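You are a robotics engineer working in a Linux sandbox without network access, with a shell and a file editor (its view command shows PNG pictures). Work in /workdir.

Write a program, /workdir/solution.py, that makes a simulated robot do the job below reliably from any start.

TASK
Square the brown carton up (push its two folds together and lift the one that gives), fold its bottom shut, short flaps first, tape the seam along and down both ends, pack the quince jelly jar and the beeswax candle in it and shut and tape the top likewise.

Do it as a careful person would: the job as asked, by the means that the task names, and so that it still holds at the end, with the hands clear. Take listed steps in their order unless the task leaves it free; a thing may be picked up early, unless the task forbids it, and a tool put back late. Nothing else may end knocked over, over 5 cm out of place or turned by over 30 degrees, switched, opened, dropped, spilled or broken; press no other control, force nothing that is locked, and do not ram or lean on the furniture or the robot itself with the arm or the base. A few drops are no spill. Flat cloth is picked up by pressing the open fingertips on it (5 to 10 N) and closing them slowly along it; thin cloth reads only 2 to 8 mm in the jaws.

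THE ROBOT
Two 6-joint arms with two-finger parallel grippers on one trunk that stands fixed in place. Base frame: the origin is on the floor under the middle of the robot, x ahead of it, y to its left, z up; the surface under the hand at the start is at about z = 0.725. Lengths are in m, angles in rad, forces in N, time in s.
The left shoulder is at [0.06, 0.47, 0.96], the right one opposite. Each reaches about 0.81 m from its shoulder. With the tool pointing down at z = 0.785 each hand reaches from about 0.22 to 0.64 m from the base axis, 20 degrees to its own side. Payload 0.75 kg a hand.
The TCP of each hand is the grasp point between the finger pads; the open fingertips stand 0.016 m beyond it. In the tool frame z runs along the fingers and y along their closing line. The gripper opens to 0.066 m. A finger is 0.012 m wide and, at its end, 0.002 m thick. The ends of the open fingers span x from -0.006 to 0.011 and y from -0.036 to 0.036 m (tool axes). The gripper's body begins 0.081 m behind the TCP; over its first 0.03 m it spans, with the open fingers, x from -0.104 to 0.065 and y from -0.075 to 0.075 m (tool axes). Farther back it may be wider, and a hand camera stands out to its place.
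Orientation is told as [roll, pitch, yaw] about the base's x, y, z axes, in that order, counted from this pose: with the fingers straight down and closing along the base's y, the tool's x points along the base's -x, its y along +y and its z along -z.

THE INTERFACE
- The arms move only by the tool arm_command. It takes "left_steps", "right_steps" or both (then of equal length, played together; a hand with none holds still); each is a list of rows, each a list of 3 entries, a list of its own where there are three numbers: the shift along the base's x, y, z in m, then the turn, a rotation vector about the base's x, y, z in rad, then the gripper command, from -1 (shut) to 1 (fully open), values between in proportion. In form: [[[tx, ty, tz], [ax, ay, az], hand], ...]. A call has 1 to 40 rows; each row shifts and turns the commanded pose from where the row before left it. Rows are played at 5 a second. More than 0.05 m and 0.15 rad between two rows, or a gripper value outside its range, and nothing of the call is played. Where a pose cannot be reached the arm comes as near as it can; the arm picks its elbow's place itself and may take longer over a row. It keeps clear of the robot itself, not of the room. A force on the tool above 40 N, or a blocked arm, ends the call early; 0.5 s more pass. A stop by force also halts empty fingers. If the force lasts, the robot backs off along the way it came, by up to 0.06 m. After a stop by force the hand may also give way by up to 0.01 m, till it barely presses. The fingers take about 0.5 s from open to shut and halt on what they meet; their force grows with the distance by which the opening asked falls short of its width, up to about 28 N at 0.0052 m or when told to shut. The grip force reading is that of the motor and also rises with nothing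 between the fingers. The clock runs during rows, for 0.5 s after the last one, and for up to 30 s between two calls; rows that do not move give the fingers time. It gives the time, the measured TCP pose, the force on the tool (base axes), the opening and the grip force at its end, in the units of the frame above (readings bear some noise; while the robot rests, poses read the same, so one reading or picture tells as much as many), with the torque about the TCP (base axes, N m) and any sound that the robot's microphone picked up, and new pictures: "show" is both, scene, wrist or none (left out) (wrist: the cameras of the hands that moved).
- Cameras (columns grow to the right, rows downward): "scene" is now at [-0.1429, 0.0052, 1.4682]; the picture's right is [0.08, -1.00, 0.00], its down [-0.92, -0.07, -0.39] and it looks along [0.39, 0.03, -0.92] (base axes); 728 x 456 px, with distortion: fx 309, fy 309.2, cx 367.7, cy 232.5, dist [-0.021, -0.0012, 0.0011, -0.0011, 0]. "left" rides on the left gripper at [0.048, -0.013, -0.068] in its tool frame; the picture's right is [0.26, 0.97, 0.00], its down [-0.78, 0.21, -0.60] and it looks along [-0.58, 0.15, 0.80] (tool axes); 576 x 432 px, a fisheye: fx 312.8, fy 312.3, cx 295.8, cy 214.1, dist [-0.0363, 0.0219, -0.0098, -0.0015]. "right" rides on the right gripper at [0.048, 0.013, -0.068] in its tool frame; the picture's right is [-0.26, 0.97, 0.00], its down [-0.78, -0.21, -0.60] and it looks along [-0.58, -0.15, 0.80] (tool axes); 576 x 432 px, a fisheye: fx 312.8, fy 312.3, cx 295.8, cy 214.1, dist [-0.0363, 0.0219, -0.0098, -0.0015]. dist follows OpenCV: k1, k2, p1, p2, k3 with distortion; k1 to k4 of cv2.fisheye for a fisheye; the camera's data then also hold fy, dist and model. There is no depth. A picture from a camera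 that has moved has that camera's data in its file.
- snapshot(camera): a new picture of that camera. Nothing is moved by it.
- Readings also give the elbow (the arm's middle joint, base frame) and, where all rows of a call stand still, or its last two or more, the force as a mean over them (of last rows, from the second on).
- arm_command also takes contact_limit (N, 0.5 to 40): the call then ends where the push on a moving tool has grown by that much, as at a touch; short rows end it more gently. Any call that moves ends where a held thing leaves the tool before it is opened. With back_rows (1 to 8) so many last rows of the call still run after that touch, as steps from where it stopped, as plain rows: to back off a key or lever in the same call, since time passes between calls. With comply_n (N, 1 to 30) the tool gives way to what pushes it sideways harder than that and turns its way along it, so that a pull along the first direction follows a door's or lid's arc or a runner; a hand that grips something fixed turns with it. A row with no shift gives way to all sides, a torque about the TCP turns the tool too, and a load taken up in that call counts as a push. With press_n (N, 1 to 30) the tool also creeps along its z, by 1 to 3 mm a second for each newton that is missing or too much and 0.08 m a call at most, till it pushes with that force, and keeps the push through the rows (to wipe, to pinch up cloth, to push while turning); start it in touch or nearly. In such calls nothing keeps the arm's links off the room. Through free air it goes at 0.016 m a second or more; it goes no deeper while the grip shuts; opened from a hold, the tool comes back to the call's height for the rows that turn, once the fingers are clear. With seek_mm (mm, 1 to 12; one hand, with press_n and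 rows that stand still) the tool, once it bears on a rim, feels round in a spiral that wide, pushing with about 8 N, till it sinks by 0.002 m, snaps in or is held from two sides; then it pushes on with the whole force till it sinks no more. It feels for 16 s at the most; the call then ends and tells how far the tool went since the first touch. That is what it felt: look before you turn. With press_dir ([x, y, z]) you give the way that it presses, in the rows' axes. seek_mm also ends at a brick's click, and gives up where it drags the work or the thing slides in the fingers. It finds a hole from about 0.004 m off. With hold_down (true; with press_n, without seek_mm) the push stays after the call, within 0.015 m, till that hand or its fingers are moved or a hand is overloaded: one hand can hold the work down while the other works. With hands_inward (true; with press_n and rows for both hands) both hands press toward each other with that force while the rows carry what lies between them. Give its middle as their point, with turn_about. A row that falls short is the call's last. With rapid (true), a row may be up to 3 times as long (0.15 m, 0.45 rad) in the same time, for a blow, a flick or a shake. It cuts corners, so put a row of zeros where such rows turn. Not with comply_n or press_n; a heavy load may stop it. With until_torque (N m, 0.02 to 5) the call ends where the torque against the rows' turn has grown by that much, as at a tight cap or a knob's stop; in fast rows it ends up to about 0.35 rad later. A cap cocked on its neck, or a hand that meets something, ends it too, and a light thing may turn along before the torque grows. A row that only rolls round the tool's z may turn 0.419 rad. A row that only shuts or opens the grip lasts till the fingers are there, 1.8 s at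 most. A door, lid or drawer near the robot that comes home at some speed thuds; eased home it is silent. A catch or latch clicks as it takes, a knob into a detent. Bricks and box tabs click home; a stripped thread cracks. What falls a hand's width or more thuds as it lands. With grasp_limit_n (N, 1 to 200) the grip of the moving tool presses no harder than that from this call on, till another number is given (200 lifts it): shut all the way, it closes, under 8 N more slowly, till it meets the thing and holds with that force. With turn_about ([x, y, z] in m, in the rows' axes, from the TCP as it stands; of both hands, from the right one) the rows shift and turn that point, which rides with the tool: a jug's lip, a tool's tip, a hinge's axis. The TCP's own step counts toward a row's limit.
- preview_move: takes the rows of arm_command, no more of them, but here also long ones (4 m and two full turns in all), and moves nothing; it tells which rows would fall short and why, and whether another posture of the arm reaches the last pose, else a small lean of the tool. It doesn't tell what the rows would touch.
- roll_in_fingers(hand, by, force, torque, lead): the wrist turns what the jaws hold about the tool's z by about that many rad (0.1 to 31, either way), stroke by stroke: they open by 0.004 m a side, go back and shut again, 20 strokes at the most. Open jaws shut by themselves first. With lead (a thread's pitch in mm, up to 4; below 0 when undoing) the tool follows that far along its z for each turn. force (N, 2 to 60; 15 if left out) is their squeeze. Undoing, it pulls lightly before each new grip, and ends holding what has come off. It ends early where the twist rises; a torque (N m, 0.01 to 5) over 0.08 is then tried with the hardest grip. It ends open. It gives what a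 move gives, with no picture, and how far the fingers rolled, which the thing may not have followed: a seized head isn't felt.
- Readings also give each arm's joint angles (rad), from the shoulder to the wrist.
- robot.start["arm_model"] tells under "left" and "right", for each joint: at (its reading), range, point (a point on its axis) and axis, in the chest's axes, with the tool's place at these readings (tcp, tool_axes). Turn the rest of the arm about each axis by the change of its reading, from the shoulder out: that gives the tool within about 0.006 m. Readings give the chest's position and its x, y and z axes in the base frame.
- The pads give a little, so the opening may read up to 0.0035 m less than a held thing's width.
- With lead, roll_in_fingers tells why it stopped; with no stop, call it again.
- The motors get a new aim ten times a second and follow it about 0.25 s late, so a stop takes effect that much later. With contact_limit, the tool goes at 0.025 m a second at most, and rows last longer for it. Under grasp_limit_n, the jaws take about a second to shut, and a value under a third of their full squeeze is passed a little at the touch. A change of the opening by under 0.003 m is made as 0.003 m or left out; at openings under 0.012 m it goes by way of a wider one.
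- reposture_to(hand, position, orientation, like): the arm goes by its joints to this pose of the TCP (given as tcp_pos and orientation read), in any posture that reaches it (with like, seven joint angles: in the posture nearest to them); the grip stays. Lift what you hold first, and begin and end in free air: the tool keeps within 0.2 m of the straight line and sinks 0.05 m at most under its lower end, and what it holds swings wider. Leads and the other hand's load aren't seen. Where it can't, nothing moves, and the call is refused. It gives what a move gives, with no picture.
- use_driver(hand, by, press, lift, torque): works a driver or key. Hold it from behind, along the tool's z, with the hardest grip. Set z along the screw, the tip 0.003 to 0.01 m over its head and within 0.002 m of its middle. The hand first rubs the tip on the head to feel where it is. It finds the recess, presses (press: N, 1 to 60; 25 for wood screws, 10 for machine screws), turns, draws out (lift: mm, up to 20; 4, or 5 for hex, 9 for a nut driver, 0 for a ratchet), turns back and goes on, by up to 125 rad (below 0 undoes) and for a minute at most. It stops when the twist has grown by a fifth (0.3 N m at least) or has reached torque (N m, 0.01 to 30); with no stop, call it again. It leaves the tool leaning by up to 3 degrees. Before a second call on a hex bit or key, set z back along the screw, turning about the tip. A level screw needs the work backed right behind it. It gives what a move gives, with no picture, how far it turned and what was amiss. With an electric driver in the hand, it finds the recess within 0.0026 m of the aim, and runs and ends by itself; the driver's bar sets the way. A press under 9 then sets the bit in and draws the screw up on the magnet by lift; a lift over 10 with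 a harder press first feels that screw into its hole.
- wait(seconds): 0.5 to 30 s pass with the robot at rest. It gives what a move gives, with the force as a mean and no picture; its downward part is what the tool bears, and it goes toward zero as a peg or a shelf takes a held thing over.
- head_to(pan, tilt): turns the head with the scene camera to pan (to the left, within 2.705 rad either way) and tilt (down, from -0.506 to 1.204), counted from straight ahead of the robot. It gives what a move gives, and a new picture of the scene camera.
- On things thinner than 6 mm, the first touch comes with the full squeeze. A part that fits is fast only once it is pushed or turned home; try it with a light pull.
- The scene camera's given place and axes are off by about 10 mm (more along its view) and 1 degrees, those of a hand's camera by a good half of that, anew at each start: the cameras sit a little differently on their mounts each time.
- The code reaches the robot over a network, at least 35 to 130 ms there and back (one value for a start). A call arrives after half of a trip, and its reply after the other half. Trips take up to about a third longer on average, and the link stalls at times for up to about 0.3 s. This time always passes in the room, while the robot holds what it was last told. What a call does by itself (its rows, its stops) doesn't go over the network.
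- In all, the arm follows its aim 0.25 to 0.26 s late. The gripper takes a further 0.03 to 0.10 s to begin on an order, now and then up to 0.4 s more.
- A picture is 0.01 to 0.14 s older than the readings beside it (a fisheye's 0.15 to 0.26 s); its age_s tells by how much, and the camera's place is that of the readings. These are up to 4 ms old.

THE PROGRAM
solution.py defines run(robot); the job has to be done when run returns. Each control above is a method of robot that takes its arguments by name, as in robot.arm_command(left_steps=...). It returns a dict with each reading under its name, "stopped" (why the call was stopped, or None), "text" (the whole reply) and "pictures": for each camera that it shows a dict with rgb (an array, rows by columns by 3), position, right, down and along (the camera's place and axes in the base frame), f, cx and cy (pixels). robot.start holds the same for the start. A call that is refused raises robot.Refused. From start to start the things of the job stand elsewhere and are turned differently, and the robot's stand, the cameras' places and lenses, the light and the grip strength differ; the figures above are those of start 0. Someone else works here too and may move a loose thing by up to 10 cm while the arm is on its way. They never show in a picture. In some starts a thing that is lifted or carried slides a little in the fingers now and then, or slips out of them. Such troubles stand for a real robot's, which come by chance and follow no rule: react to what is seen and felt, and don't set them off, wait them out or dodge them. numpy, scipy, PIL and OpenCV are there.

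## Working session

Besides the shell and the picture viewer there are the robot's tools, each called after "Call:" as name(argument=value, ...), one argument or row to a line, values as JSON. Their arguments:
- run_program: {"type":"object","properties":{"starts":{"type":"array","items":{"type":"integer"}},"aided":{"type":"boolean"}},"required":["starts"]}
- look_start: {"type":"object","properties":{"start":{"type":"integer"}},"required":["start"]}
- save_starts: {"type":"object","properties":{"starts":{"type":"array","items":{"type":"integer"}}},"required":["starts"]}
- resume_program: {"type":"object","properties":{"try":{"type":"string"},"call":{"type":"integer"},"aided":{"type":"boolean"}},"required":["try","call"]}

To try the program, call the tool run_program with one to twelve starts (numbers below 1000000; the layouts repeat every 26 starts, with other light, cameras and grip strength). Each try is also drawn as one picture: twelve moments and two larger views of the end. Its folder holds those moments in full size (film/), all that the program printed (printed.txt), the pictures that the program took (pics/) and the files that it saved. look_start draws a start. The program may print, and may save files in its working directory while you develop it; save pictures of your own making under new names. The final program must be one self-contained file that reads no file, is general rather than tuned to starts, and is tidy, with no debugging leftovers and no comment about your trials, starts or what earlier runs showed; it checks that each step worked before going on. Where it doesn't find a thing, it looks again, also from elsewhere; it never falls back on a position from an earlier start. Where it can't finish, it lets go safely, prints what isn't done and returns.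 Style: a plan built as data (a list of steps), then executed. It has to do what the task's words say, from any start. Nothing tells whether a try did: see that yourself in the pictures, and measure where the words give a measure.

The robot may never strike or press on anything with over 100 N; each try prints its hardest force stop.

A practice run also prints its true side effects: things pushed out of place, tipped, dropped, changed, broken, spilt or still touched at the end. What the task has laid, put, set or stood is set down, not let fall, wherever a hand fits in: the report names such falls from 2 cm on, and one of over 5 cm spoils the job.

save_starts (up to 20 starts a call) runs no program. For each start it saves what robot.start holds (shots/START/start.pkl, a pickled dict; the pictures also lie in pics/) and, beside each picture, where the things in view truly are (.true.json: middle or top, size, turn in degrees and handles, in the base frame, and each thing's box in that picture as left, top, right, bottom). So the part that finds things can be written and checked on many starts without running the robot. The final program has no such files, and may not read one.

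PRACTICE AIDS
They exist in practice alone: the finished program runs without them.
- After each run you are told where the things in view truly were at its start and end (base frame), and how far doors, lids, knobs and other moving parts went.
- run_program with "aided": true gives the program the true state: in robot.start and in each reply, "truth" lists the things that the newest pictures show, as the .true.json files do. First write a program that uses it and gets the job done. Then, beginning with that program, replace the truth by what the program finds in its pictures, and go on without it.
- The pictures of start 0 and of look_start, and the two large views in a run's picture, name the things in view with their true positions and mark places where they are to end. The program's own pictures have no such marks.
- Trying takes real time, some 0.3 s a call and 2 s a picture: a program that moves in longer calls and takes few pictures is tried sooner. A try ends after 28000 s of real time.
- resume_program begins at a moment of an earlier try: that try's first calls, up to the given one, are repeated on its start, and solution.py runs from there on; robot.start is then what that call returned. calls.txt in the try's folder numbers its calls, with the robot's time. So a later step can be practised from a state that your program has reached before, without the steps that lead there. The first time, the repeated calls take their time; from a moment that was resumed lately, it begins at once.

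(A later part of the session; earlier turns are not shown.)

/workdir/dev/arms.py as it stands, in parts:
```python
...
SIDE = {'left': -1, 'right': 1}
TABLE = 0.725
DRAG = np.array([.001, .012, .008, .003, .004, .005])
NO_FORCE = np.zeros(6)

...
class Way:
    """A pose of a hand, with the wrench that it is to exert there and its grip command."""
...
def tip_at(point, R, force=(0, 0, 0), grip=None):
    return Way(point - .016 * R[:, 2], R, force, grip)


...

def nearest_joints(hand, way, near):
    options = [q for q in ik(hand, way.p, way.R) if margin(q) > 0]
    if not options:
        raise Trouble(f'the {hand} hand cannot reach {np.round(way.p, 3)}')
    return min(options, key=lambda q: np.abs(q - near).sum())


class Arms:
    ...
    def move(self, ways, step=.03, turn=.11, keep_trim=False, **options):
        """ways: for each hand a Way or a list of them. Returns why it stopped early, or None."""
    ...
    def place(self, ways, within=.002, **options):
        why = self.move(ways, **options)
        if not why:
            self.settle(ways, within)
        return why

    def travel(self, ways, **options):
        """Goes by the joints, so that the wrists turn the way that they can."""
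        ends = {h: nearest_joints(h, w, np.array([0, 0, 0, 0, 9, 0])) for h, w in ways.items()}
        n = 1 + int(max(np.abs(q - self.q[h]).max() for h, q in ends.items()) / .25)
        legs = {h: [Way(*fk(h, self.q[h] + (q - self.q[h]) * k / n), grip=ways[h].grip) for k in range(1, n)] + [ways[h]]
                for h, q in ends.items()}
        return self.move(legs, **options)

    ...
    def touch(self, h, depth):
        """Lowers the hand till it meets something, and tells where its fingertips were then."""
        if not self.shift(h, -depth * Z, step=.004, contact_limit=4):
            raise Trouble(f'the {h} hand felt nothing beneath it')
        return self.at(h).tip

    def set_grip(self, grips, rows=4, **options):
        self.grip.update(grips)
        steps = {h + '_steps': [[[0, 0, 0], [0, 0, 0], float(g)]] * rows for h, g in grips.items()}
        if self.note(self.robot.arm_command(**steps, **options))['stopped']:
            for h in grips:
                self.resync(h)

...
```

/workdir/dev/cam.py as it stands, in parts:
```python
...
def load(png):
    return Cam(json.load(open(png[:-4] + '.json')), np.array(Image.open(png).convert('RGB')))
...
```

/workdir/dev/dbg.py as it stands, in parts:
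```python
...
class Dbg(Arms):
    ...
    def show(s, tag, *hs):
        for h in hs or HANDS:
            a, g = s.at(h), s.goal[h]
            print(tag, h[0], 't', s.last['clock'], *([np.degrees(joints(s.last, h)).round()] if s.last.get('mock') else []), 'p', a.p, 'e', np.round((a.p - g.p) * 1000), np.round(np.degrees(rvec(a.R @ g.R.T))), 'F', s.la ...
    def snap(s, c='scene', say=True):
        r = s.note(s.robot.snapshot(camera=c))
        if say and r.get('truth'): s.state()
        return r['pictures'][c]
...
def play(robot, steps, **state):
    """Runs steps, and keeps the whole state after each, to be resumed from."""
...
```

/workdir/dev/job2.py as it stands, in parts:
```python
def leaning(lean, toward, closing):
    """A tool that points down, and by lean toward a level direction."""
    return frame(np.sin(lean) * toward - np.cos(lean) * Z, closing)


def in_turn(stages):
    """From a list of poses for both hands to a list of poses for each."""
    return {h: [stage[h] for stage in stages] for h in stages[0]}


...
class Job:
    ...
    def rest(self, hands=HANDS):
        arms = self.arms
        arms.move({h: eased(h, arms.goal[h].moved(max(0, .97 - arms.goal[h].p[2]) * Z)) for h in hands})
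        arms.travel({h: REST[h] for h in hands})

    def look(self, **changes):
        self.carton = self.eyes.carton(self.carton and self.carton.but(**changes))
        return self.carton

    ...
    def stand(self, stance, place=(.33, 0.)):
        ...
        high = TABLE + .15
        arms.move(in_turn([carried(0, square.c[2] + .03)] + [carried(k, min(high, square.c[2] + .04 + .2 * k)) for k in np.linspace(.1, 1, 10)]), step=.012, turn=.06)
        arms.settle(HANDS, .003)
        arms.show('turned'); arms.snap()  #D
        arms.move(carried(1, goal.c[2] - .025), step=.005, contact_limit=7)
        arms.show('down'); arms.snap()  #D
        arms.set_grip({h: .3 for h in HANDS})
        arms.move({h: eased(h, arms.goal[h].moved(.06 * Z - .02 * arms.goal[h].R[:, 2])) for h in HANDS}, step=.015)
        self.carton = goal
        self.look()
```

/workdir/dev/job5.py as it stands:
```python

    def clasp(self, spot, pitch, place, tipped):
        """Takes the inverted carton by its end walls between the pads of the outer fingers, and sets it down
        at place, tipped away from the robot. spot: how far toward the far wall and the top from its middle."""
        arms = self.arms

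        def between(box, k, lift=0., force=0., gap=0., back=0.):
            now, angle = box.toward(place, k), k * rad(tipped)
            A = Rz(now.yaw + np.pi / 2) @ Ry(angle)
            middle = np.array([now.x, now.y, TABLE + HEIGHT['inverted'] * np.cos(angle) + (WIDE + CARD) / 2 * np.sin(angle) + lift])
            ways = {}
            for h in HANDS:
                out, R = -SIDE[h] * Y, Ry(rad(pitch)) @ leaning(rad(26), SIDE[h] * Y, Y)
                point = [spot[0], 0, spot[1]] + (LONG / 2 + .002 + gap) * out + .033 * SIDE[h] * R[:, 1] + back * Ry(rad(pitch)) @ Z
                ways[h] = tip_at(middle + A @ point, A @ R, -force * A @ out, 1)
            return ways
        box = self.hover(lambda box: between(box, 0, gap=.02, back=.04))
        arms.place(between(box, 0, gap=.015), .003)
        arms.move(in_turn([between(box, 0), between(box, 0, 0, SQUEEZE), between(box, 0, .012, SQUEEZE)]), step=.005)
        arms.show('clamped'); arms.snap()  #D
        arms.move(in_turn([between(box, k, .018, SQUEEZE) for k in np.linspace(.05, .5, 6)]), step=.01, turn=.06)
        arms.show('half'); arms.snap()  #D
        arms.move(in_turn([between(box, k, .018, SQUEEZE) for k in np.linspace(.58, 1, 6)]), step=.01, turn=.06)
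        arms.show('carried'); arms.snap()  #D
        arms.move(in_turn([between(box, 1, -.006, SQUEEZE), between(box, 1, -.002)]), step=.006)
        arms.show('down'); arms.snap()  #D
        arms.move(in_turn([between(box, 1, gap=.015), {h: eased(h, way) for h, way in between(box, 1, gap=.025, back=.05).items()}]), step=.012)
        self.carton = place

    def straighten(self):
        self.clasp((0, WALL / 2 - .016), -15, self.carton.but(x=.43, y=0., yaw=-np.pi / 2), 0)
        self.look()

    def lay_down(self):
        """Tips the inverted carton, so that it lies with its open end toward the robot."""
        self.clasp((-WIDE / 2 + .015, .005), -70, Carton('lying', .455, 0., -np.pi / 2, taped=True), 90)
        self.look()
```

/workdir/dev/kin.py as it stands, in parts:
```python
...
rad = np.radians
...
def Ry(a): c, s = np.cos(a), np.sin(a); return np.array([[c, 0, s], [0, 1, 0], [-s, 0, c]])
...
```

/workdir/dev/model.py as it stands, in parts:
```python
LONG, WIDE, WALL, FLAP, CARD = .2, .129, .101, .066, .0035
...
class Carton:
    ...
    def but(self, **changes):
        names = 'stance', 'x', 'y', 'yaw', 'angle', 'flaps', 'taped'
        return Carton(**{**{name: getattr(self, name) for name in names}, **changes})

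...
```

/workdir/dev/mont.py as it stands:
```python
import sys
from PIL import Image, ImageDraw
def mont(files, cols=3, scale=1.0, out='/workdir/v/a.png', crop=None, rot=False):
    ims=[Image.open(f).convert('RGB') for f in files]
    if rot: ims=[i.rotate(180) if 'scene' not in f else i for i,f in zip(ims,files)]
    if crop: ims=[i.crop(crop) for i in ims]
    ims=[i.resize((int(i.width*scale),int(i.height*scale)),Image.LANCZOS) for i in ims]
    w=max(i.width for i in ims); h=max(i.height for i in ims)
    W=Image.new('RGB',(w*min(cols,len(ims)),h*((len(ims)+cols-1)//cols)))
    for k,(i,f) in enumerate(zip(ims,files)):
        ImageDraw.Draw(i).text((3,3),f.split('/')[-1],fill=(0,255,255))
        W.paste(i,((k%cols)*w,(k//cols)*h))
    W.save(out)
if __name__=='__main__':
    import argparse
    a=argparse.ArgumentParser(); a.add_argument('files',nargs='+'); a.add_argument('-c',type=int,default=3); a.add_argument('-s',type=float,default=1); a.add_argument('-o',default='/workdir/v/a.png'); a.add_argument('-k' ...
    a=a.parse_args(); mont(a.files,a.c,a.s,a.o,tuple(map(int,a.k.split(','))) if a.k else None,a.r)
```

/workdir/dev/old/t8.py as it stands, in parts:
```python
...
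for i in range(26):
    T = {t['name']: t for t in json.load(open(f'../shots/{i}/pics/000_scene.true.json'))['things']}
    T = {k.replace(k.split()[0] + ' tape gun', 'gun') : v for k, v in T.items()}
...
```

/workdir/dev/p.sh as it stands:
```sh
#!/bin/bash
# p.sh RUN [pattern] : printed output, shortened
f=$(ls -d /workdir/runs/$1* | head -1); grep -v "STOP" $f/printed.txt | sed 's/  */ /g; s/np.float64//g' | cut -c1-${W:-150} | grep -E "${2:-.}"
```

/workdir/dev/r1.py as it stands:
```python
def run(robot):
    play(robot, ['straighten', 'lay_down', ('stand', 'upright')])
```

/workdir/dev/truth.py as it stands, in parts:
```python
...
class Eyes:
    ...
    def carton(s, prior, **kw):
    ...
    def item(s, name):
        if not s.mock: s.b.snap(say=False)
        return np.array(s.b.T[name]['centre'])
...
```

```bash
cd /workdir/dev; python3 - <<'E'
s=open('job5.py').read()
s=s.replace("def clasp(self, spot, pitch, place, tipped):","def clasp(self, spot, pitch, roll, place, tipped):")
s=s.replace("leaning(rad(26), SIDE[h] * Y, Y)","leaning(rad(23), SIDE[h] * Y, roll * Y)").replace(".033 * SIDE[h] * R[:, 1]",".033 * roll * SIDE[h] * R[:, 1]")
s=s.replace("WALL / 2 - .016), -15, self","WALL / 2 - .014), -15, 1, self").replace("(-WIDE / 2 + .015, .005), -70,","(-WIDE / 2 + .013, .005), -70, -1,").replace("'lying', .455","'lying', .45")
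s=s.replace("        self.carton = place\n","        self.carton = place\n        self.rest()\n        self.look()\n")
s=s.replace("0)\n        self.look()\n","0)\n")
open('job5.py','w').write(s)
E
./mk.sh ord.py model.py truth.py job1.py job2.py job3.py job4.py job5.py r1.py; NEAR=.03 python3 mock.py ../runs/064_start0 -1 | cut -c1-110 | grep -vE 'TRUE'; tail -12 job5.py
```

```text
==== STEP straighten t 388.5
   ## near clasp:898 {'hands': 0.025}
clamped l t 397.6 [ 67.  32.  72. -28.  63. 129.] p [ 0.354 -0.001  0.931] e [15.  2. 15.] [-2. -1.  1.] F [2.
clamped r t 397.6 [ 37.  39.  62.  28.  76. -30.] p [ 0.441 -0.066  0.927] e [-24.  27.  11.] [1. 0. 3.] F [-1
   ## near clasp:900 {'hands': 0.029}
half l t 400.3 [ 58.  21.  90. -17.  43.  91.] p [0.373 0.038 0.933] e [-3. -7. 10.] [-2. -1. -1.] F [2.6, -0.
half r t 400.3 [40. 27. 81. 25. 55. -4.] p [ 0.424 -0.069  0.93 ] e [-23.  24.   7.] [ 1. -0.  3.] F [-1.8, -0
carried l t 403.2 [47. 23. 89. 10. 41. 36.] p [0.409 0.058 0.924] e [-14. -20.   2.] [-1.  0. -2.] F [2.6, -0.
carried r t 403.2 [47. 21. 90.  9. 41. 37.] p [ 0.408 -0.061  0.932] e [-15.  17.   9.] [ 1. -1.  2.] F [-1.8,
down l t 405.3 [45. 23. 92. 10. 39. 35.] p [0.425 0.076 0.913] e [ 2. -2. 11.] [-1. -1.  0.] F [2.6, -0.7, -0.
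down r t 405.3 [45. 23. 92. 10. 39. 36.] p [ 0.425 -0.076  0.913] e [ 2.  2. 11.] [ 1. -1. -0.] F [-1.8, -0.7,
==== STEP lay_down t 410.8
   ## near hover:519 {'left-board': -0.042, 'right-board': -0.042}
   ## near clasp:897 {'left-board': -0.039, 'right-board': -0.038}
   ## near clasp:897 {'left-board': -0.036}
   ## near clasp:898 {'left-board': -0.041, 'right-board': -0.041}
clamped l t 422.6 [  71.   27.  124. -124.   53.  -17.] p [0.338 0.065 0.878] e [-14. -13.  10.] [-0. -1. -3.]
clamped r t 422.6 [  71.   27.  124. -124.   53.  -17.] p [ 0.339 -0.064  0.877] e [-13.  14.   9.] [ 0. -0.  
   ## near clasp:900 {'left-board': -0.014, 'right-board': -0.015}
half l t 426.5 [  53.   15.  100.   -6.   31. -130.] p [0.383 0.061 0.941] e [-12. -17.   3.] [-1. -0. -2.] F 
half r t 426.5 [  53.   16.   99.   -5.   31. -131.] p [ 0.384 -0.061  0.94 ] e [-12.  17.   2.] [1. 0. 2.] F 
   ## near clasp:902 {'hands': 0.022}
carried l t 430.6 [  37.   50.   49.   31.   84. -146.] p [0.447 0.056 0.889] e [-17. -22.   2.] [-1.  0. -2.]
carried r t 430.6 [  36.   50.   48.   31.   85. -146.] p [ 0.448 -0.056  0.888] e [-17.  22.   1.] [1. 1. 2.]
   ## near clasp:904 {'hands': 0.024}
down l t 432.7 [  34.   49.   51.   30.   82. -147.] p [0.467 0.078 0.878] e [ 2.  0. 12.] [-0. -1.  0.] F [2.
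down r t 432.7 [  34.   50.   51.   30.   83. -147.] p [ 0.468 -0.078  0.877] e [ 3.  0. 11.] [ 0. -1. -0.] F 
==== STEP stand upright t 442.6
   ## near stand:648 {'left-board': 0.014, 'right-board': 0.012}
   ## near stand:648 {'left-board': 0.018, 'right-board': 0.021}
   ## near stand:648 {'right-board': 0.017}
   ## near stand:649 {'left-board': 0.013, 'right-board': 0.012}
   ## near stand:649 {'left-board': 0.019}
   ## near set_grip:224 {'left-board': 0.019, 'right-board': 0.02}
pinch l t 454.3 [ 69.  38. 110. -81.  47. 136.] p [0.353 0.104 0.776] e [-0.  2. -1.] [0. 0. 0.] F [2.6, -0.7,
pinch r t 454.3 [ 69.  39. 109. -81.  46. 136.] p [ 0.354 -0.1    0.776] e [ 1.  2. -2.] [ 0.  0. -0.] F [-1.8
turned l t 461.8 [ 44.  39.  57.  29. 113.  49.] p [0.317 0.101 0.973] e [ 1. -1.  1.] [0. 0. 0.] F [2.6, -0.7
turned r t 461.8 [ 44.  39.  56.  29. 113.  49.] p [ 0.317 -0.101  0.971] e [ 1.  1. -1.] [-0.  0. -0.] F [-1.
   STOP touch
down l t 464.9 [ 44.  42.  65.  27. 104.  43.] p [0.315 0.104 0.905] e [0. 0. 0.] [0. 0. 0.] F [2.6, -0.7, -0.
down r t 464.9 [ 44.  42.  65.  27. 104.  43.] p [ 0.316 -0.103  0.903] e [0. 0. 0.] [0. 0. 0.] F [-1.8, -0.7,
        arms.show('down'); arms.snap()  #D
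        arms.move(in_turn([between(box, 1, gap=.015), {h: eased(h, way) for h, way in between(box, 1, gap=.025, back=.05).items()}]), step=.012)
        self.carton = place
        self.rest()
        self.look()

    def straighten(self):
        self.clasp((0, WALL / 2 - .014), -15, 1, self.carton.but(x=.43, y=0., yaw=-np.pi / 2), 0)

    def lay_down(self):
        """Tips the inverted carton, so that it lies with its open end toward the robot."""
        self.clasp((-WIDE / 2 + .013, .005), -70, -1, Carton('lying', .45, 0., -np.pi / 2, taped=True), 90)
```

```bash
cd /workdir/dev; python3 - <<'E'
s=open('job5.py').read()
s=s.replace("def clasp(self, spot, pitch, roll, place, tipped):","def clasp(self, spot, pitch, place, tipped):")
s=s.replace("leaning(rad(23), SIDE[h] * Y, roll * Y)","leaning(rad(22), SIDE[h] * Y, Y)").replace(".033 * roll * SIDE[h] * R[:, 1]",".033 * SIDE[h] * R[:, 1]")
s=s.replace("-15, 1, self.carton.but(x=.43","-15, self.carton.but(x=.44").replace("(-WIDE / 2 + .013, .005), -70, -1,","(-WIDE / 2 + .012, -.015), -63,").replace("'lying', .45,","'lying', .445,")
s=s.replace("        self.carton = place\n        self.rest()\n","        self.carton = place\n")
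open('job5.py','w').write(s)
E
./mk.sh ord.py model.py truth.py job1.py job2.py job3.py job4.py job5.py r1.py; NEAR=.03 python3 mock.py ../runs/064_start0 -1 | cut -c1-110 | grep -vE 'TRUE' | sed -n 12,30p
```

```text
down l t 405.3 [44. 24. 89.  9. 40. 36.] p [0.435 0.076 0.913] e [ 2. -2. 11.] [-1. -1.  0.] F [2.6, -0.7, -0.
down r t 405.3 [44. 24. 89.  8. 40. 36.] p [ 0.435 -0.076  0.913] e [ 2.  2. 11.] [ 1. -1. -0.] F [-1.8, -0.7,
==== STEP lay_down t 407.2
   ## near hover:519 {'left-q5': 0.003, 'right-q5': 0.003, 'hands': 0.001, 'left-board': 0.012, 'right-board':
   ## near clasp:897 {'right-board': 0.029}
clamped l t 414.6 [ 69.  27. 121.  58. -45. -18.] p [0.349 0.063 0.861] e [-14. -14.  10.] [-1. -0. -3.] F [2.
clamped r t 414.6 [ 69.  28. 121.  58. -45. -18.] p [ 0.35  -0.063  0.86 ] e [-14.  14.   9.] [ 0. -1.  3.] F Traceback (most recent call last):
  File "/workdir/dev/mock.py", line 75, in <module>
    runpy.run_path('/workdir/solution.py')['run'](Mock(sys.argv[1], int(sys.argv[2]) if len(sys.argv) > 2 else None))
    ~~~~~~~~~~~~~~~~~~~~~~~~~~~~~~~~~~~~~~~~~~~~~^^^^^^^^^^^^^^^^^^^^^^^^^^^^^^^^^^^^^^^^^^^^^^^^^^^^^^^^^^^^^^^^^^^^
  File "/workdir/solution.py", line 933, in run
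    try: _run(L)
         ~~~~^^^
  File "/workdir/solution.py", line 917, in run
    play(robot, ['straighten', 'lay_down', ('stand', 'upright')])
    ~~~~^^^^^^^^^^^^^^^^^^^^^^^^^^^^^^^^^^^^^^^^^^^^^^^^^^^^^^^^^
  File "/workdir/solution.py", line 307, in play
    getattr(j, name)(*args)
    ~~~~~~~~~~~~~~~~^^^^^^^
  File "/workdir/solution.py", line 915, in lay_down
    self.clasp((-WIDE / 2 + .012, -.015), -63, Carton('lying', .445, 0., -np.pi / 2, taped=True), 90)
    ~~~~~~~~~~^^^^^^^^^^^^^^^^^^^^^^^^^^^^^^^^^^^^^^^^^^^^^^^^^^^^^^^^^^^^^^^^^^^^^^^^^^^^^^^^^^^^^^^
  File "/workdir/solution.py", line 900, in clasp
    arms.move(in_turn([between(box, k, .018, SQUEEZE) for k in np.linspace(.05, .5, 6)]), step=.01, turn=.06)
    ~~~~~~~~~^^^^^^^^^^^^^^^^^^^^^^^^^^^^^^^^^^^^^^^^^^^^^^^^^^^^^^^^^^^^^^^^^^^^^^^^^^^^^^^^^^^^^^^^^^^^^^^^
  File "/workdir/solution.py", line 174, in move
    rows = {h + '_steps': [self.row(h, way) for way in fine[h][i:i + 40]] for h in ways}
                           ~~~~~~~~^^^^^^^^
  File "/workdir/solution.py", line 140, in row
    raise Trouble(f'the {h} wrist would have to flip at {np.round(way.p, 3)}')
<run_path>.Trouble: the left wrist would have to flip at [0.384 0.077 0.923]
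```

```bash
cd /workdir/dev; python3 - <<'E'
s=open('arms.py').read()
s=s.replace("nearest_joints(h, w, np.array([0, 0, 0, 0, 9, 0]))","nearest_joints(h, w, np.array([0, 0, 0, 0, 9, 0]), WRIST_BEND)")
s=s.replace("def nearest_joints(hand, way, near):","def nearest_joints(hand, way, near, weights=1):").replace("key=lambda q: np.abs(q - near).sum())","key=lambda q: np.abs(weights * (q - near)).sum())")
s=s.replace("NO_FORCE = np.zeros(6)","WRIST_BEND = np.eye(6)[4]")
open('arms.py','w').write(s)
E
grep -n NO_FORCE *.py; ./mk.sh ord.py model.py truth.py job1.py job2.py job3.py job4.py job5.py r1.py; NEAR=.03 python3 mock.py ../runs/064_start0 -1 | cut -c1-130 | grep -vE 'TRUE' | sed -n 14,30p
```

```text
==== STEP lay_down t 407.2
   ## near hover:519 {'left-board': 0.012, 'right-board': 0.012}
   ## near clasp:897 {'left-limit': 0.027, 'right-limit': 0.027, 'right-board': 0.029}
   ## near clasp:897 {'left-limit': 0.027}
clamped l t 415.8 [  69.   27.  121. -122.   45.  162.] p [0.349 0.063 0.861] e [-14. -14.  10.] [-1. -0. -3.] F [2.6, -0.7, -0.2]
clamped r t 415.8 [  69.   28.  121. -122.   45.  162.] p [ 0.35  -0.063  0.86 ] e [-14.  14.   9.] [ 0. -1.  3.] F [-1.8, -0.7, -
half l t 419.7 [52. 17. 97.  3. 37. 45.] p [0.374 0.061 0.928] e [-12. -16.   3.] [-1. -0. -2.] F [2.6, -0.7, -0.2] op 0.066
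half r t 419.7 [52. 18. 97.  3. 37. 45.] p [ 0.375 -0.061  0.927] e [-11.  16.   2.] [ 1. -0.  2.] F [-1.8, -0.7, -1.1] op 0.066
   ## near clasp:902 {'hands': 0.022}
carried l t 423.8 [37. 51. 49. 34. 89. 37.] p [0.426 0.058 0.888] e [-16. -20.   2.] [-1.  0. -2.] F [2.6, -0.7, -0.2] op 0.066
carried r t 423.8 [37. 51. 49. 34. 89. 37.] p [ 0.427 -0.057  0.887] e [-16.  20.   1.] [1. 0. 2.] F [-1.8, -0.7, -1.1] op 0.066
   ## near clasp:904 {'hands': 0.023}
down l t 425.9 [34. 50. 51. 33. 87. 35.] p [0.444 0.077 0.878] e [ 2. -0. 12.] [-1. -1.  0.] F [2.6, -0.7, -0.2] op 0.066
down r t 425.9 [34. 51. 51. 33. 87. 35.] p [ 0.445 -0.076  0.877] e [ 3.  1. 11.] [ 0. -1. -0.] F [-1.8, -0.7, -1.1] op 0.066
==== STEP stand upright t 427.8
   ## near stand:648 {'left-board': 0.013, 'right-board': 0.011}
   ## near stand:648 {'left-board': 0.019, 'right-board': 0.019}
```

```bash
cd /workdir/dev; python3 - <<'E'
import json,glob
for i in (0,1,2):
    for t in json.load(open(f'../shots/{i}/pics/000_scene.true.json'))['things']:
        if any(k in t['name'] for k in ('jar','candle','tray','inside')): print(t)
s=open('job5.py').read()
s=s.replace("+ back * Ry(rad(pitch)) @ Z","\n").replace("R[:, 1] \n","R[:, 1]").replace("tip_at(middle + A @ point, A @ R,","tip_at(middle + A @ point + up * (Z - .4 * X), A @ R,").replace("back=","up=").replace("'lying', .445","'lying', .455")
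s+='''
    def pack(self, name, side):
        """Sets a thing on the carton's floor, on its far (1) or near (-1) side. The hand's camera faces the free side."""
        arms, height = self.arms, ITEMS[name]

        def holding_top(foot, box, up=0., grip=None):
            across = side * np.cross(Z, box.u)
            return {'left': Way(foot + (height - .002 + up) * Z, leaning(rad(8), across, np.cross(Z, across)), grip=grip)}
        seen = self.eyes.item(name)
        for _ in range(4):
            foot = np.r_[seen[:2], TRAY]
            arms.travel(holding_top(foot, self.carton, .09, 1))
            seen = self.eyes.item(name)
            if np.linalg.norm(seen[:2] - foot[:2]) < .012:
                break
        arms.place(holding_top(foot, self.carton, .035))
        arms.show('over', 'left'); arms.snap('left')  #D
        arms.place(holding_top(foot, self.carton), step=.012)
        arms.snap('left')  #D
        arms.set_grip({'left': -1}, 7, grasp_limit_n=14)
        arms.show('grip', 'left')  #D
        arms.move(in_turn([holding_top(foot, self.carton, .02), holding_top(foot, self.carton, .19)]), step=.02)
        box = self.look()
        floor = np.r_[(box.c + side * .029 * np.cross(Z, box.u))[:2], TABLE + .005]
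        arms.place(holding_top(floor, box, .19), step=.025)
        arms.show('above', 'left'); arms.snap('left'); arms.snap()  #D
        arms.place(holding_top(floor, box, .03), step=.015)
        arms.touch('left', .045)
        arms.show('down', 'left'); arms.snap('left'); arms.snap()  #D
        arms.set_grip({'left': 1}, 4, grasp_limit_n=200)
        arms.move(holding_top(floor, box, .15), step=.02)
        print(arms.snap('left') and arms.T[name])  #D
'''
open('job5.py','w').write(s)
open('job1.py','a').write("ITEMS, TRAY = {'quince jelly jar': .066, 'beeswax candle': .061}, .73\n")
E
cat > r1.py <<'E'
def run(robot):
    play(robot, ['straighten', 'lay_down', ('stand', 'upright'), ('pack', 'quince jelly jar', 1), ('pack', 'beeswax candle', -1), 'rest', 'look'])
E
sed -n 8,18p job5.py; ./mk.sh ord.py model.py truth.py job1.py job2.py job3.py job4.py job5.py r1.py; NEAR=.02 python3 mock.py ../runs/064_start0 -1 | cut -c1-130 | grep -vE 'TRUE' | sed -n 12,60p
```

```text
{'name': 'quince jelly jar', 'centre': [0.427, 0.326, 0.763], 'size': [0.05, 0.05, 0.066], 'yaw': -84.0, 'tilt': 0, 'foot_top_z': [0.73, 0.796], 'box': [257, 112, 282, 141]}
{'name': 'brown carton inside', 'top': [0.311, -0.007, 0.793], 'size': [0.188, 0.118], 'yaw': -75.0}
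{'name': 'beeswax candle', 'centre': [0.337, 0.317, 0.76], 'size': [0.046, 0.046, 0.061], 'yaw': 6.0, 'tilt': 0, 'foot_top_z': [0.73, 0.791], 'box': [254, 141, 279, 168]}
{'name': 'gift tray', 'centre': [0.382, 0.321, 0.732], 'size': [0.17, 0.2, 0.014], 'yaw': -84.0, 'tilt': 0, 'foot_top_z': [0.725, 0.739], 'box': [236, 118, 304, 179]}
{'name': 'quince jelly jar', 'centre': [0.427, 0.333, 0.763], 'size': [0.05, 0.05, 0.066], 'yaw': -81.0, 'tilt': 0, 'foot_top_z': [0.73, 0.796], 'box': [222, 156, 251, 186]}
{'name': 'brown carton inside', 'top': [0.344, 0.055, 0.793], 'size': [0.188, 0.118], 'yaw': -83.0}
{'name': 'beeswax candle', 'centre': [0.338, 0.319, 0.76], 'size': [0.046, 0.046, 0.061], 'yaw': 9.0, 'tilt': 0, 'foot_top_z': [0.73, 0.791], 'box': [223, 187, 250, 217]}
{'name': 'gift tray', 'centre': [0.383, 0.326, 0.732], 'size': [0.17, 0.2, 0.014], 'yaw': -81.0, 'tilt': 0, 'foot_top_z': [0.725, 0.739], 'box': [204, 157, 276, 233]}
{'name': 'quince jelly jar', 'centre': [0.427, 0.318, 0.763], 'size': [0.05, 0.05, 0.066], 'yaw': -79.0, 'tilt': 0, 'foot_top_z': [0.73, 0.796], 'box': [261, 198, 283, 225]}
{'name': 'brown carton inside', 'top': [0.368, 0.046, 0.793], 'size': [0.188, 0.118], 'yaw': -120.0}
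{'name': 'beeswax candle', 'centre': [0.339, 0.301, 0.76], 'size': [0.046, 0.046, 0.061], 'yaw': 11.0, 'tilt': 0, 'foot_top_z': [0.73, 0.791], 'box': [260, 226, 282, 251]}
{'name': 'gift tray', 'centre': [0.383, 0.31, 0.732], 'size': [0.17, 0.2, 0.014], 'yaw': -79.0, 'tilt': 0, 'foot_top_z': [0.725, 0.739], 'box': [242, 201, 305, 264]}
            now, angle = box.toward(place, k), k * rad(tipped)
            A = Rz(now.yaw + np.pi / 2) @ Ry(angle)
            middle = np.array([now.x, now.y, TABLE + HEIGHT['inverted'] * np.cos(angle) + (WIDE + CARD) / 2 * np.sin(angle) + lift])
            ways = {}
            for h in HANDS:
                out, R = -SIDE[h] * Y, Ry(rad(pitch)) @ leaning(rad(22), SIDE[h] * Y, Y)
                point = [spot[0], 0, spot[1]] + (LONG / 2 + .002 + gap) * out + .033 * SIDE[h] * R[:, 1]
                ways[h] = tip_at(middle + A @ point + up * (Z - .4 * X), A @ R, -force * A @ out, 1)
            return ways
        box = self.hover(lambda box: between(box, 0, gap=.02, up=.04))
        arms.place(between(box, 0, gap=.015), .003)
clamped r t 414.7 [  69.   27.  121. -122.   45.  162.] p [ 0.348 -0.063  0.86 ] e [-15.  14.   9.] [ 0. -0.  3.] F [-1.8, -0.7, -
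half l t 418.6 [51. 18. 96.  4. 37. 43.] p [0.379 0.06  0.927] e [-12. -17.   2.] [-1.  0. -2.] F [2.6, -0.7, -0.2] op 0.066
half r t 418.6 [51. 18. 97.  3. 37. 44.] p [ 0.378 -0.061  0.927] e [-13.  16.   2.] [1. 0. 2.] F [-1.8, -0.7, -1.1] op 0.066
   ## near clasp:903 {'hands': 0.019}
carried l t 422.7 [36. 54. 44. 34. 92. 38.] p [0.435 0.056 0.887] e [-17. -22.   1.] [-1.  1. -2.] F [2.6, -0.7, -0.2] op 0.066
carried r t 422.7 [36. 53. 44. 34. 92. 38.] p [ 0.435 -0.057  0.887] e [-18.  20.   1.] [1. 1. 2.] F [-1.8, -0.7, -1.1] op 0.066
down l t 424.8 [34. 53. 46. 33. 90. 36.] p [0.454 0.076 0.877] e [ 2. -2. 11.] [-1. -1.  0.] F [2.6, -0.7, -0.2] op 0.066
down r t 424.8 [34. 53. 47. 33. 89. 36.] p [ 0.453 -0.077  0.877] e [ 1.  0. 11.] [ 0. -1. -0.] F [-1.8, -0.7, -1.1] op 0.066
==== STEP stand upright t 426.7
   ## near stand:649 {'left-board': 0.014, 'right-board': 0.014}
   ## near stand:649 {'left-board': 0.019, 'right-board': 0.019}
   ## near stand:650 {'left-board': 0.017, 'right-board': 0.017}
pinch l t 440.7 [ 69.  39. 108. -81.  46. 136.] p [0.358 0.099 0.776] e [ 0. -2. -2.] [-0.  0. -0.] F [2.6, -0.7, -0.2] op 0.0
pinch r t 440.7 [ 69.  39. 108. -81.  46. 136.] p [ 0.358 -0.1    0.776] e [ 0.  2. -1.] [ 0.  0. -0.] F [-1.8, -0.7, -1.1] op 0.0
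turned l t 448.2 [ 44.  39.  57.  29. 113.  49.] p [0.317 0.1   0.971] e [ 1. -2. -1.] [0. 0. 0.] F [2.6, -0.7, -0.2] op 0.0
turned r t 448.2 [ 44.  39.  57.  29. 113.  49.] p [ 0.317 -0.101  0.971] e [ 1.  1. -1.] [-0.  0. -0.] F [-1.8, -0.7, -1.1] op 0.
   STOP touch
down l t 451.3 [ 44.  42.  65.  27. 104.  43.] p [0.315 0.103 0.903] e [0. 0. 0.] [0. 0. 0.] F [2.6, -0.7, -0.2] op 0.0
down r t 451.3 [ 44.  42.  65.  27. 104.  43.] p [ 0.315 -0.103  0.903] e [0. 0. 0.] [0. 0. 0.] F [-1.8, -0.7, -1.1] op 0.0
==== STEP pack quince jelly jar 1 t 454.3
over l t 459.1 [ 23.  17. 115.  -5.  41.  26.] p [0.427 0.326 0.829] e [ 0. -0.  0.] [-0. -0. -0.] F [2.6, -0.7, -0.2] op 0.066
grip l t 463.5 [ 23.  22. 116.  -5.  35.  27.] p [0.427 0.326 0.794] e [ 0. -0.  0.] [-0. -0. -0.] F [2.6, -0.7, -0.2] op 0.0
   ## near pack:941 {'hands': 0.008}
   ## near pack:941 {'hands': 0.008}
   ## near pack:941 {'hands': 0.008}
above l t 470.7 [60. 42. 41. -7. 93. 59.] p [0.359 0.    0.984] e [-0.  0.  0.] [-0. -0. -0.] F [2.6, -0.7, -0.2] op 0.0
   ## near pack:943 {'hands': 0.002}
   ## near pack:943 {'hands': 0.01}
   ## near pack:943 {'hands': 0.01}
   ## near touch:217 {'hands': 0.009}
   STOP touch
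down l t 476.5 [60. 49. 64. -8. 64. 63.] p [0.358 0.003 0.795] e [0. 0. 0.] [0. 0. 0.] F [2.6, -0.7, -0.2] op 0.0
   ## near set_grip:224 {'hands': 0.015}
   ## near pack:947 {'hands': 0.001}
{}
==== STEP pack beeswax candle -1 t 479.9
   ## near pack:928 {'hands': 0.004}
over l t 489.1 [  27.   14.  122.    5.   52. -156.] p [0.337 0.317 0.824] e [ 0. -0.  0.] [-0. -0.  0.] F [2.6, -0.7, -0.2] op 0.
grip l t 493.5 [  27.   19.  123.    5.   45. -157.] p [0.337 0.317 0.789] e [ 0. -0.  0.] [-0. -0.  0.] F [2.6, -0.7, -0.2] op 0.
   ## near pack:941 {'hands': 0.011}
   ## near pack:941 {'hands': 0.005}
   ## near pack:941 {'hands': 0.007}
above l t 500.5 [  60.   41.   43.    7.  100. -119.] p [ 0.301 -0.     0.979] e [-0. -0.  0.] [-0. -0. -0.] F [2.6, -0.7, -0.2] o
   ## near pack:943 {'hands': 0.003}
   ## near pack:943 {'hands': 0.006}
   ## near pack:943 {'hands': 0.009}
   ## near touch:217 {'hands': 0.011}
   STOP touch
down l t 506.3 [  60.   49.   65.    7.   71. -123.] p [0.3   0.002 0.79 ] e [0. 0. 0.] [0. 0. 0.] F [2.6, -0.7, -0.2] op 0.0
```

```bash
cd /workdir/dev; sed -i "s/'lying', .455/'lying', .45/" job5.py; python3 - <<'E'
s=open('job2.py').read()
s=s.replace("        self.carton = goal\n        self.look()","        self.carton = goal\n        self.rest()\n        self.look()")
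open('job2.py','w').write(s)
E
./mk.sh ord.py model.py truth.py job1.py job2.py job3.py job4.py job5.py r1.py; NEAR=.015 python3 mock.py ../runs/064_start0 -1 | cut -c1-130 | grep -E '##|!!|Err|Trou'
```

```text
   ## near stand:649 {'left-board': 0.012, 'right-board': 0.012}
   ## near stand:650 {'left-board': 0.012, 'right-board': 0.012}
```

Call:
resume_program(
  try="064_start0",
  call=253,
  aided=true,
)

```text
start 0: the program crashed; ended at 431 s after 30 calls; force stops 2, the hardest at 52 N; side effects: gift carton right is still touched; gift carton left is still touched; picture: runs/068_start0/film.png
truly, at the start (base frame, m): brown carton middle [0.354, 0.005, 0.727], turned -75.0 degrees; quince jelly jar middle [0.427, 0.326, 0.763], turned -84.0 degrees; brown carton inside top [0.311, -0.007, 0.793], turned -75.0 degrees; beeswax candle middle [0.337, 0.317, 0.76], turned 6.0 degrees; brown carton left bottom flap middle [0.268, 0.018, 0.733], turned to 0.0 degrees (shut 90.0, open 0.0); brown carton front bottom flap middle [0.273, -0.017, 0.727], turned to 0.0 degrees (shut 90.0, open 0.0); brown carton left wall middle [0.345, 0.039, 0.733], turned to 2.0 degrees (shut 90.0, open 0.0); brown carton back bottom flap middle [0.306, -0.142, 0.735], turned to 0.0 degrees (shut 90.0, open 0.0); brown carton left top flap middle [0.423, 0.059, 0.733], turned to 0.0 degrees (shut 90.0, open 0.0); brown carton back wall middle [0.387, -0.121, 0.735], turned to 178.0 degrees (shut 90.0, open 0.0); brown carton front top flap middle [0.435, 0.026, 0.727], turned to 0.0 degrees (shut 90.0, open 0.0); gift tray middle [0.382, 0.321, 0.732], turned -84.0 degrees; brown carton back top flap middle [0.468, -0.1, 0.735], turned to 0.0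 degrees (shut 90.0, open 0.0); green tape gun middle [0.383, -0.346, 0.754], turned 7.0 degrees
truly, at the end (base frame, m): brown carton middle [0.457, -0.018, 0.877], turned -71.0 degrees; quince jelly jar middle [0.427, 0.326, 0.763], turned -84.0 degrees; brown carton inside top [0.518, 0.012, 0.919], turned -71.0 degrees; beeswax candle middle [0.337, 0.317, 0.76], turned 6.0 degrees; brown carton left wall middle [0.488, 0.096, 0.857], turned to 87.1 degrees (shut 90.0, open 0.0); brown carton right wall middle [0.554, -0.094, 0.894], turned to 87.1 degrees (shut 90.0, open 0.0); brown carton right bottom flap middle [0.543, -0.056, 0.927], turned to 103.1 degrees (shut 90.0, open 0.0); brown carton left top flap middle [0.491, 0.08, 0.778], turned to 1.4 degrees (shut 90.0, open 0.0); brown carton front bottom flap middle [0.486, 0.002, 0.925], turned to 90.7 degrees (shut 90.0, open 0.0); brown carton right top flap middle [0.556, -0.108, 0.816], turned to -0.1 degrees (shut 90.0, open 0.0); brown carton back bottom flap middle [0.552, 0.018, 0.925], turned to 89.8 degrees (shut 90.0, open 0.0); brown carton front top flap middle [0.46, -0.033, 0.794], turned to 1.4 degrees (shut 90.0, open 0.0); brown carton back wall middle [0.585, 0.02, 0.874], turned to 92.9 degrees (shut 90.0, open 0.0); brown carton back top flap middle [0.585, 0.003, 0.792], turned to 5.0 degrees (shut 90.0, open 0.0); gift tray middle [0.382, 0.321, 0.732], turned -84.0 degrees; green tape gun middle [0.378, -0.349, 0.754], turned 6.0 degrees
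truly, parts that move: brown carton left bottom flap turns from 90 (shut) to 0 (open) degrees: 0 at the start, 0 to 105.2 on the way, 103.3 at the end; brown carton front bottom flap turns from 90 (shut) to 0 (open) degrees: 0 at the start, 0 to 90.8 on the way, 90.7 at the end; brown carton left wall turns from 90 (shut) to 0 (open) degrees: 2 at the start, 2 to 87.2 on the way, 87.1 at the end; brown carton back bottom flap turns from 90 (shut) to 0 (open) degrees: 0 at the start, 0 to 89.9 on the way, 89.8 at the end; brown carton left top flap turns from 90 (shut) to 0 (open) degrees: 0 at the start, 0 to 1.4 on the way, 1.4 at the end; brown carton back wall turns from 90 (shut) to 0 (open) degrees: 178 at the start, 92.8 to 178 on the way, 92.9 at the end; brown carton front top flap turns from 90 (shut) to 0 (open) degrees: 0 at the start, -3.1 to 8.8 on the way, 1.4 at the end; brown carton back top flap turns from 90 (shut) to 0 (open) degrees: 0 at the start, 0 to 5.5 on the way, 5 at the end
[0.9, 0.8, -1.4] op 0.0655
   TRUE wall 87 b[104 103 91 90] t[0 0 -1 3] ton [0.396, 0.006, 0.842] y-92.0 t90
   STOP stopped in row 13 (left hand): the arm was blocked (hand on something outside); the commanded pose is now the 
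carried l t 424.6 p [0.442 0.151 0.902] e [0. 0. 0.] [0. 0. 0.] F [1.5, -0.3, 1.4] op 0.0655
carried r t 424.6 p [ 0.418 -0.14   0.889] e [0. 0. 0.] [0. 0. 0.] F [1.7, 0.4, -1.0] op 0.0651
   TRUE wall 87 b[104 103 91 90] t[0 0 -0 4] ton [0.406, 0.006, 0.86] y-89.0 t96
   STOP stopped in row 13 (right hand): the arm was blocked (hand on something outside); the commanded pose is now the
down l t 427.7 p [0.483 0.137 0.886] e [0. 0. 0.] [0. 0. 0.] F [-2.3, 1.3, -0.2] op 0.0655
down r t 427.7 p [ 0.482 -0.148  0.862] e [0. 0. 0.] [0. 0. 0.] F [4.7, 2.3, -0.7] op 0.0655
   TRUE wall 87 b[? 103 91 90] t[1 -0 -1 6] ton [0.475, -0.009, 0.843] y-76.0 t90
   TRUE wall 87 b[? 103 91 90] t[1 -0 1 5] ton [0.457, -0.018, 0.877] y-71.0 t91
WRONG STANCE [ 0.039 -0.177 -0.983]
Traceback (most recent call last):
  File "solution.py", line 967, in run
    try: _run(L)
         ~~~~^^^
  File "solution.py", line 951, in run
    play(robot, ['straighten', 'lay_down', ('stand', 'upright'), ('pack', 'quince jelly jar', 1), ('pack', 'beeswax candle', -1), 'rest', 'look'])
    ~~~~^^^^^^^^^^^^^^^^^^^^^^^^^^^^^^^^^^^^^^^^^^^^^^^^^^^^^^^^^^^^^^^^^^^^^^^^^^^^^^^^^^^^^^^^^^^^^^^^^^^^^^^^^^^^^^^^^^^^^^^^^^^^^^^^^^^^^^^^^^
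  File "solution.py", line 307, in play
    getattr(j, name)(*args)
    ~~~~~~~~~~~~~~~~^^^^^^^
  File "solution.py", line 917, in lay_down
    self.clasp((-WIDE / 2 + .012, -.015), -63, Carton('lying', .45, 0., -np.pi / 2, taped=True), 90)
    ~~~~~~~~~~^^^^^^^^^^^^^^^^^^^^^^^^^^^^^^^^^^^^^^^^^^^^^^^^^^^^^^^^^^^^^^^^^^^^^^^^^^^^^^^^^^^^^^
  File "solution.py", line 910, in clasp
    self.look()
    ~~~~~~~~~^^
  File "solution.py", line 513, in look
    self.carton = self.eyes.carton(self.carton and self.carton.but(**changes))
                  ~~~~~~~~~~~~~~~~^^^^^^^^^^^^^^^^^^^^^^^^^^^^^^^^^^^^^^^^^^^^
  File "solution.py", line 381, in carton
    if abs(t @ prior.t) < .7: print('WRONG STANCE', t); raise Trouble('stance')
                                                        ^^^^^^^^^^^^^^^^^^^^^^^
<run_path>.Trouble: stance
```

```bash
cd /workdir/dev; W=200 ./p.sh 068 | head -32; grep STOP ../runs/068_start0/printed.txt; ls ../runs/068_start0/pics/*.png | wc -l;  python3 mont.py $(ls ../runs/068_start0/pics/*.png | tail -7 | head -4) -c 2 -s 2 -k 220,90,540,310
```

```text
==== STEP straighten t 388.5
 TRUE wall 87 b[105 103 91 90] t[0 0 1 0] ton [0.365, -0.094, 0.841] y-36.0 t90
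 carton inverted [ 0.406 -0.042 0.841] yaw -35.6 angle 87.2 [105. 103. 91. 90.]
clamped l t 397.3 p [ 0.338 -0.004 0.918] e [-1. -1. 1.] [ 2. 1. -1.] F [-7.2, 5.3, -1.2] op 0.0659
clamped r t 397.3 p [ 0.468 -0.097 0.913] e [ 3. -4. -4.] [-1. 0. -0.] F [7.2, -5.6, -1.7] op 0.0659
 TRUE wall 87 b[105 103 91 90] t[0 0 1 0] ton [0.368, -0.095, 0.851] y-36.0 t90
half l t 400.4 p [0.383 0.045 0.924] e [1. 1. 1.] [ 1. 1. -1.] F [-1.2, 4.1, -1.9] op 0.0659
half r t 400.4 p [ 0.453 -0.097 0.916] e [ 1. -4. -7.] [-2. 1. -0.] F [7.6, -4.2, -1.3] op 0.0659
 TRUE wall 87 b[105 103 91 90] t[0 0 1 0] ton [0.363, -0.048, 0.858] y-64.0 t92
carried l t 403.4 p [0.434 0.077 0.926] e [ 1. -0. 4.] [ 2. 1. -1.] F [-1.8, 10.6, -0.9] op 0.0659
carried r t 403.4 p [ 0.433 -0.081 0.917] e [ 0. -4. -5.] [-2. 1. -0.] F [3.6, -5.7, -1.2] op 0.0659
 TRUE wall 87 b[105 103 91 90] t[0 0 1 0] ton [0.373, 0.002, 0.86] y-90.0 t92
down l t 405.6 p [0.436 0.079 0.911] e [3. 2. 9.] [ 1. 1. -0.] F [0.7, 1.1, -0.3] op 0.0659
down r t 405.6 p [ 0.434 -0.081 0.9 ] e [ 1. -3. -2.] [-2. 0. -0.] F [0.7, -0.6, -1.2] op 0.0659
 TRUE wall 87 b[105 103 91 90] t[0 0 1 1] ton [0.375, 0.004, 0.842] y-90.0 t90
 TRUE wall 87 b[104 103 91 90] t[0 0 1 1] ton [0.375, 0.004, 0.841] y-91.0 t90
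 carton inverted [0.441 0. 0.841] yaw -90.6 angle 87.2 [104. 103. 91. 90.]
==== STEP lay_down t 408.8
 TRUE wall 87 b[104 103 91 90] t[0 0 9 1] ton [0.364, 0.005, 0.841] y-91.0 t89
 carton inverted [0.43 0.001 0.842] yaw -91.1 angle 87.2 [104. 103. 91. 90.]
 TRUE wall 87 b[104 103 91 90] t[0 0 5 1] ton [0.362, 0.005, 0.841] y-92.0 t86
 carton inverted [ 0.428 -0. 0.846] yaw -91.7 angle 87.2 [104. 103. 91. 90.]
clamped l t 418.9 p [0.426 0.155 0.883] e [0. 0. 0.] [0. 0. 0.] F [-1.3, 0.3, 2.3] op 0.0655
clamped r t 418.9 p [ 0.408 -0.147 0.866] e [0. 0. 0.] [0. 0. 0.] F [-0.1, 1.3, -1.0] op 0.0629
 TRUE wall 87 b[104 103 91 90] t[0 0 -3 5] ton [0.396, 0.005, 0.841] y-92.0 t90
half l t 421.3 p [0.426 0.154 0.887] e [0. 0. 0.] [0. 0. 0.] F [0.6, 1.2, 1.3] op 0.0655
half r t 421.3 p [ 0.408 -0.145 0.87 ] e [0. 0. 0.] [0. 0. 0.] F [0.9, 0.8, -1.4] op 0.0655
 TRUE wall 87 b[104 103 91 90] t[0 0 -1 3] ton [0.396, 0.006, 0.842] y-92.0 t90
carried l t 424.6 p [0.442 0.151 0.902] e [0. 0. 0.] [0. 0. 0.] F [1.5, -0.3, 1.4] op 0.0655
carried r t 424.6 p [ 0.418 -0.14 0.889] e [0. 0. 0.] [0. 0. 0.] F [1.7, 0.4, -1.0] op 0.0651
 TRUE wall 87 b[104 103 91 90] t[0 0 -0 4] ton [0.406, 0.006, 0.86] y-89.0 t96
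down l t 427.7 p [0.483 0.137 0.886] e [0. 0. 0.] [0. 0. 0.] F [-2.3, 1.3, -0.2] op 0.0655
   STOP stopped in row 1 (left hand): the arm was blocked (hand on something outside); the commanded pose is now the m
   STOP stopped in row 3 (right hand): the force on the tool passed its limit at 52 N (the readings are from after the
   STOP stopped in row 15 (right hand): the force on the tool passed its limit at 40 N (the readings are from after th
   STOP stopped in row 9 (left hand): the arm was blocked (hand on something outside); the commanded pose is now the m
   STOP stopped in row 13 (left hand): the arm was blocked (hand on something outside); the commanded pose is now the 
   STOP stopped in row 13 (right hand): the arm was blocked (hand on something outside); the commanded pose is now the
13
```

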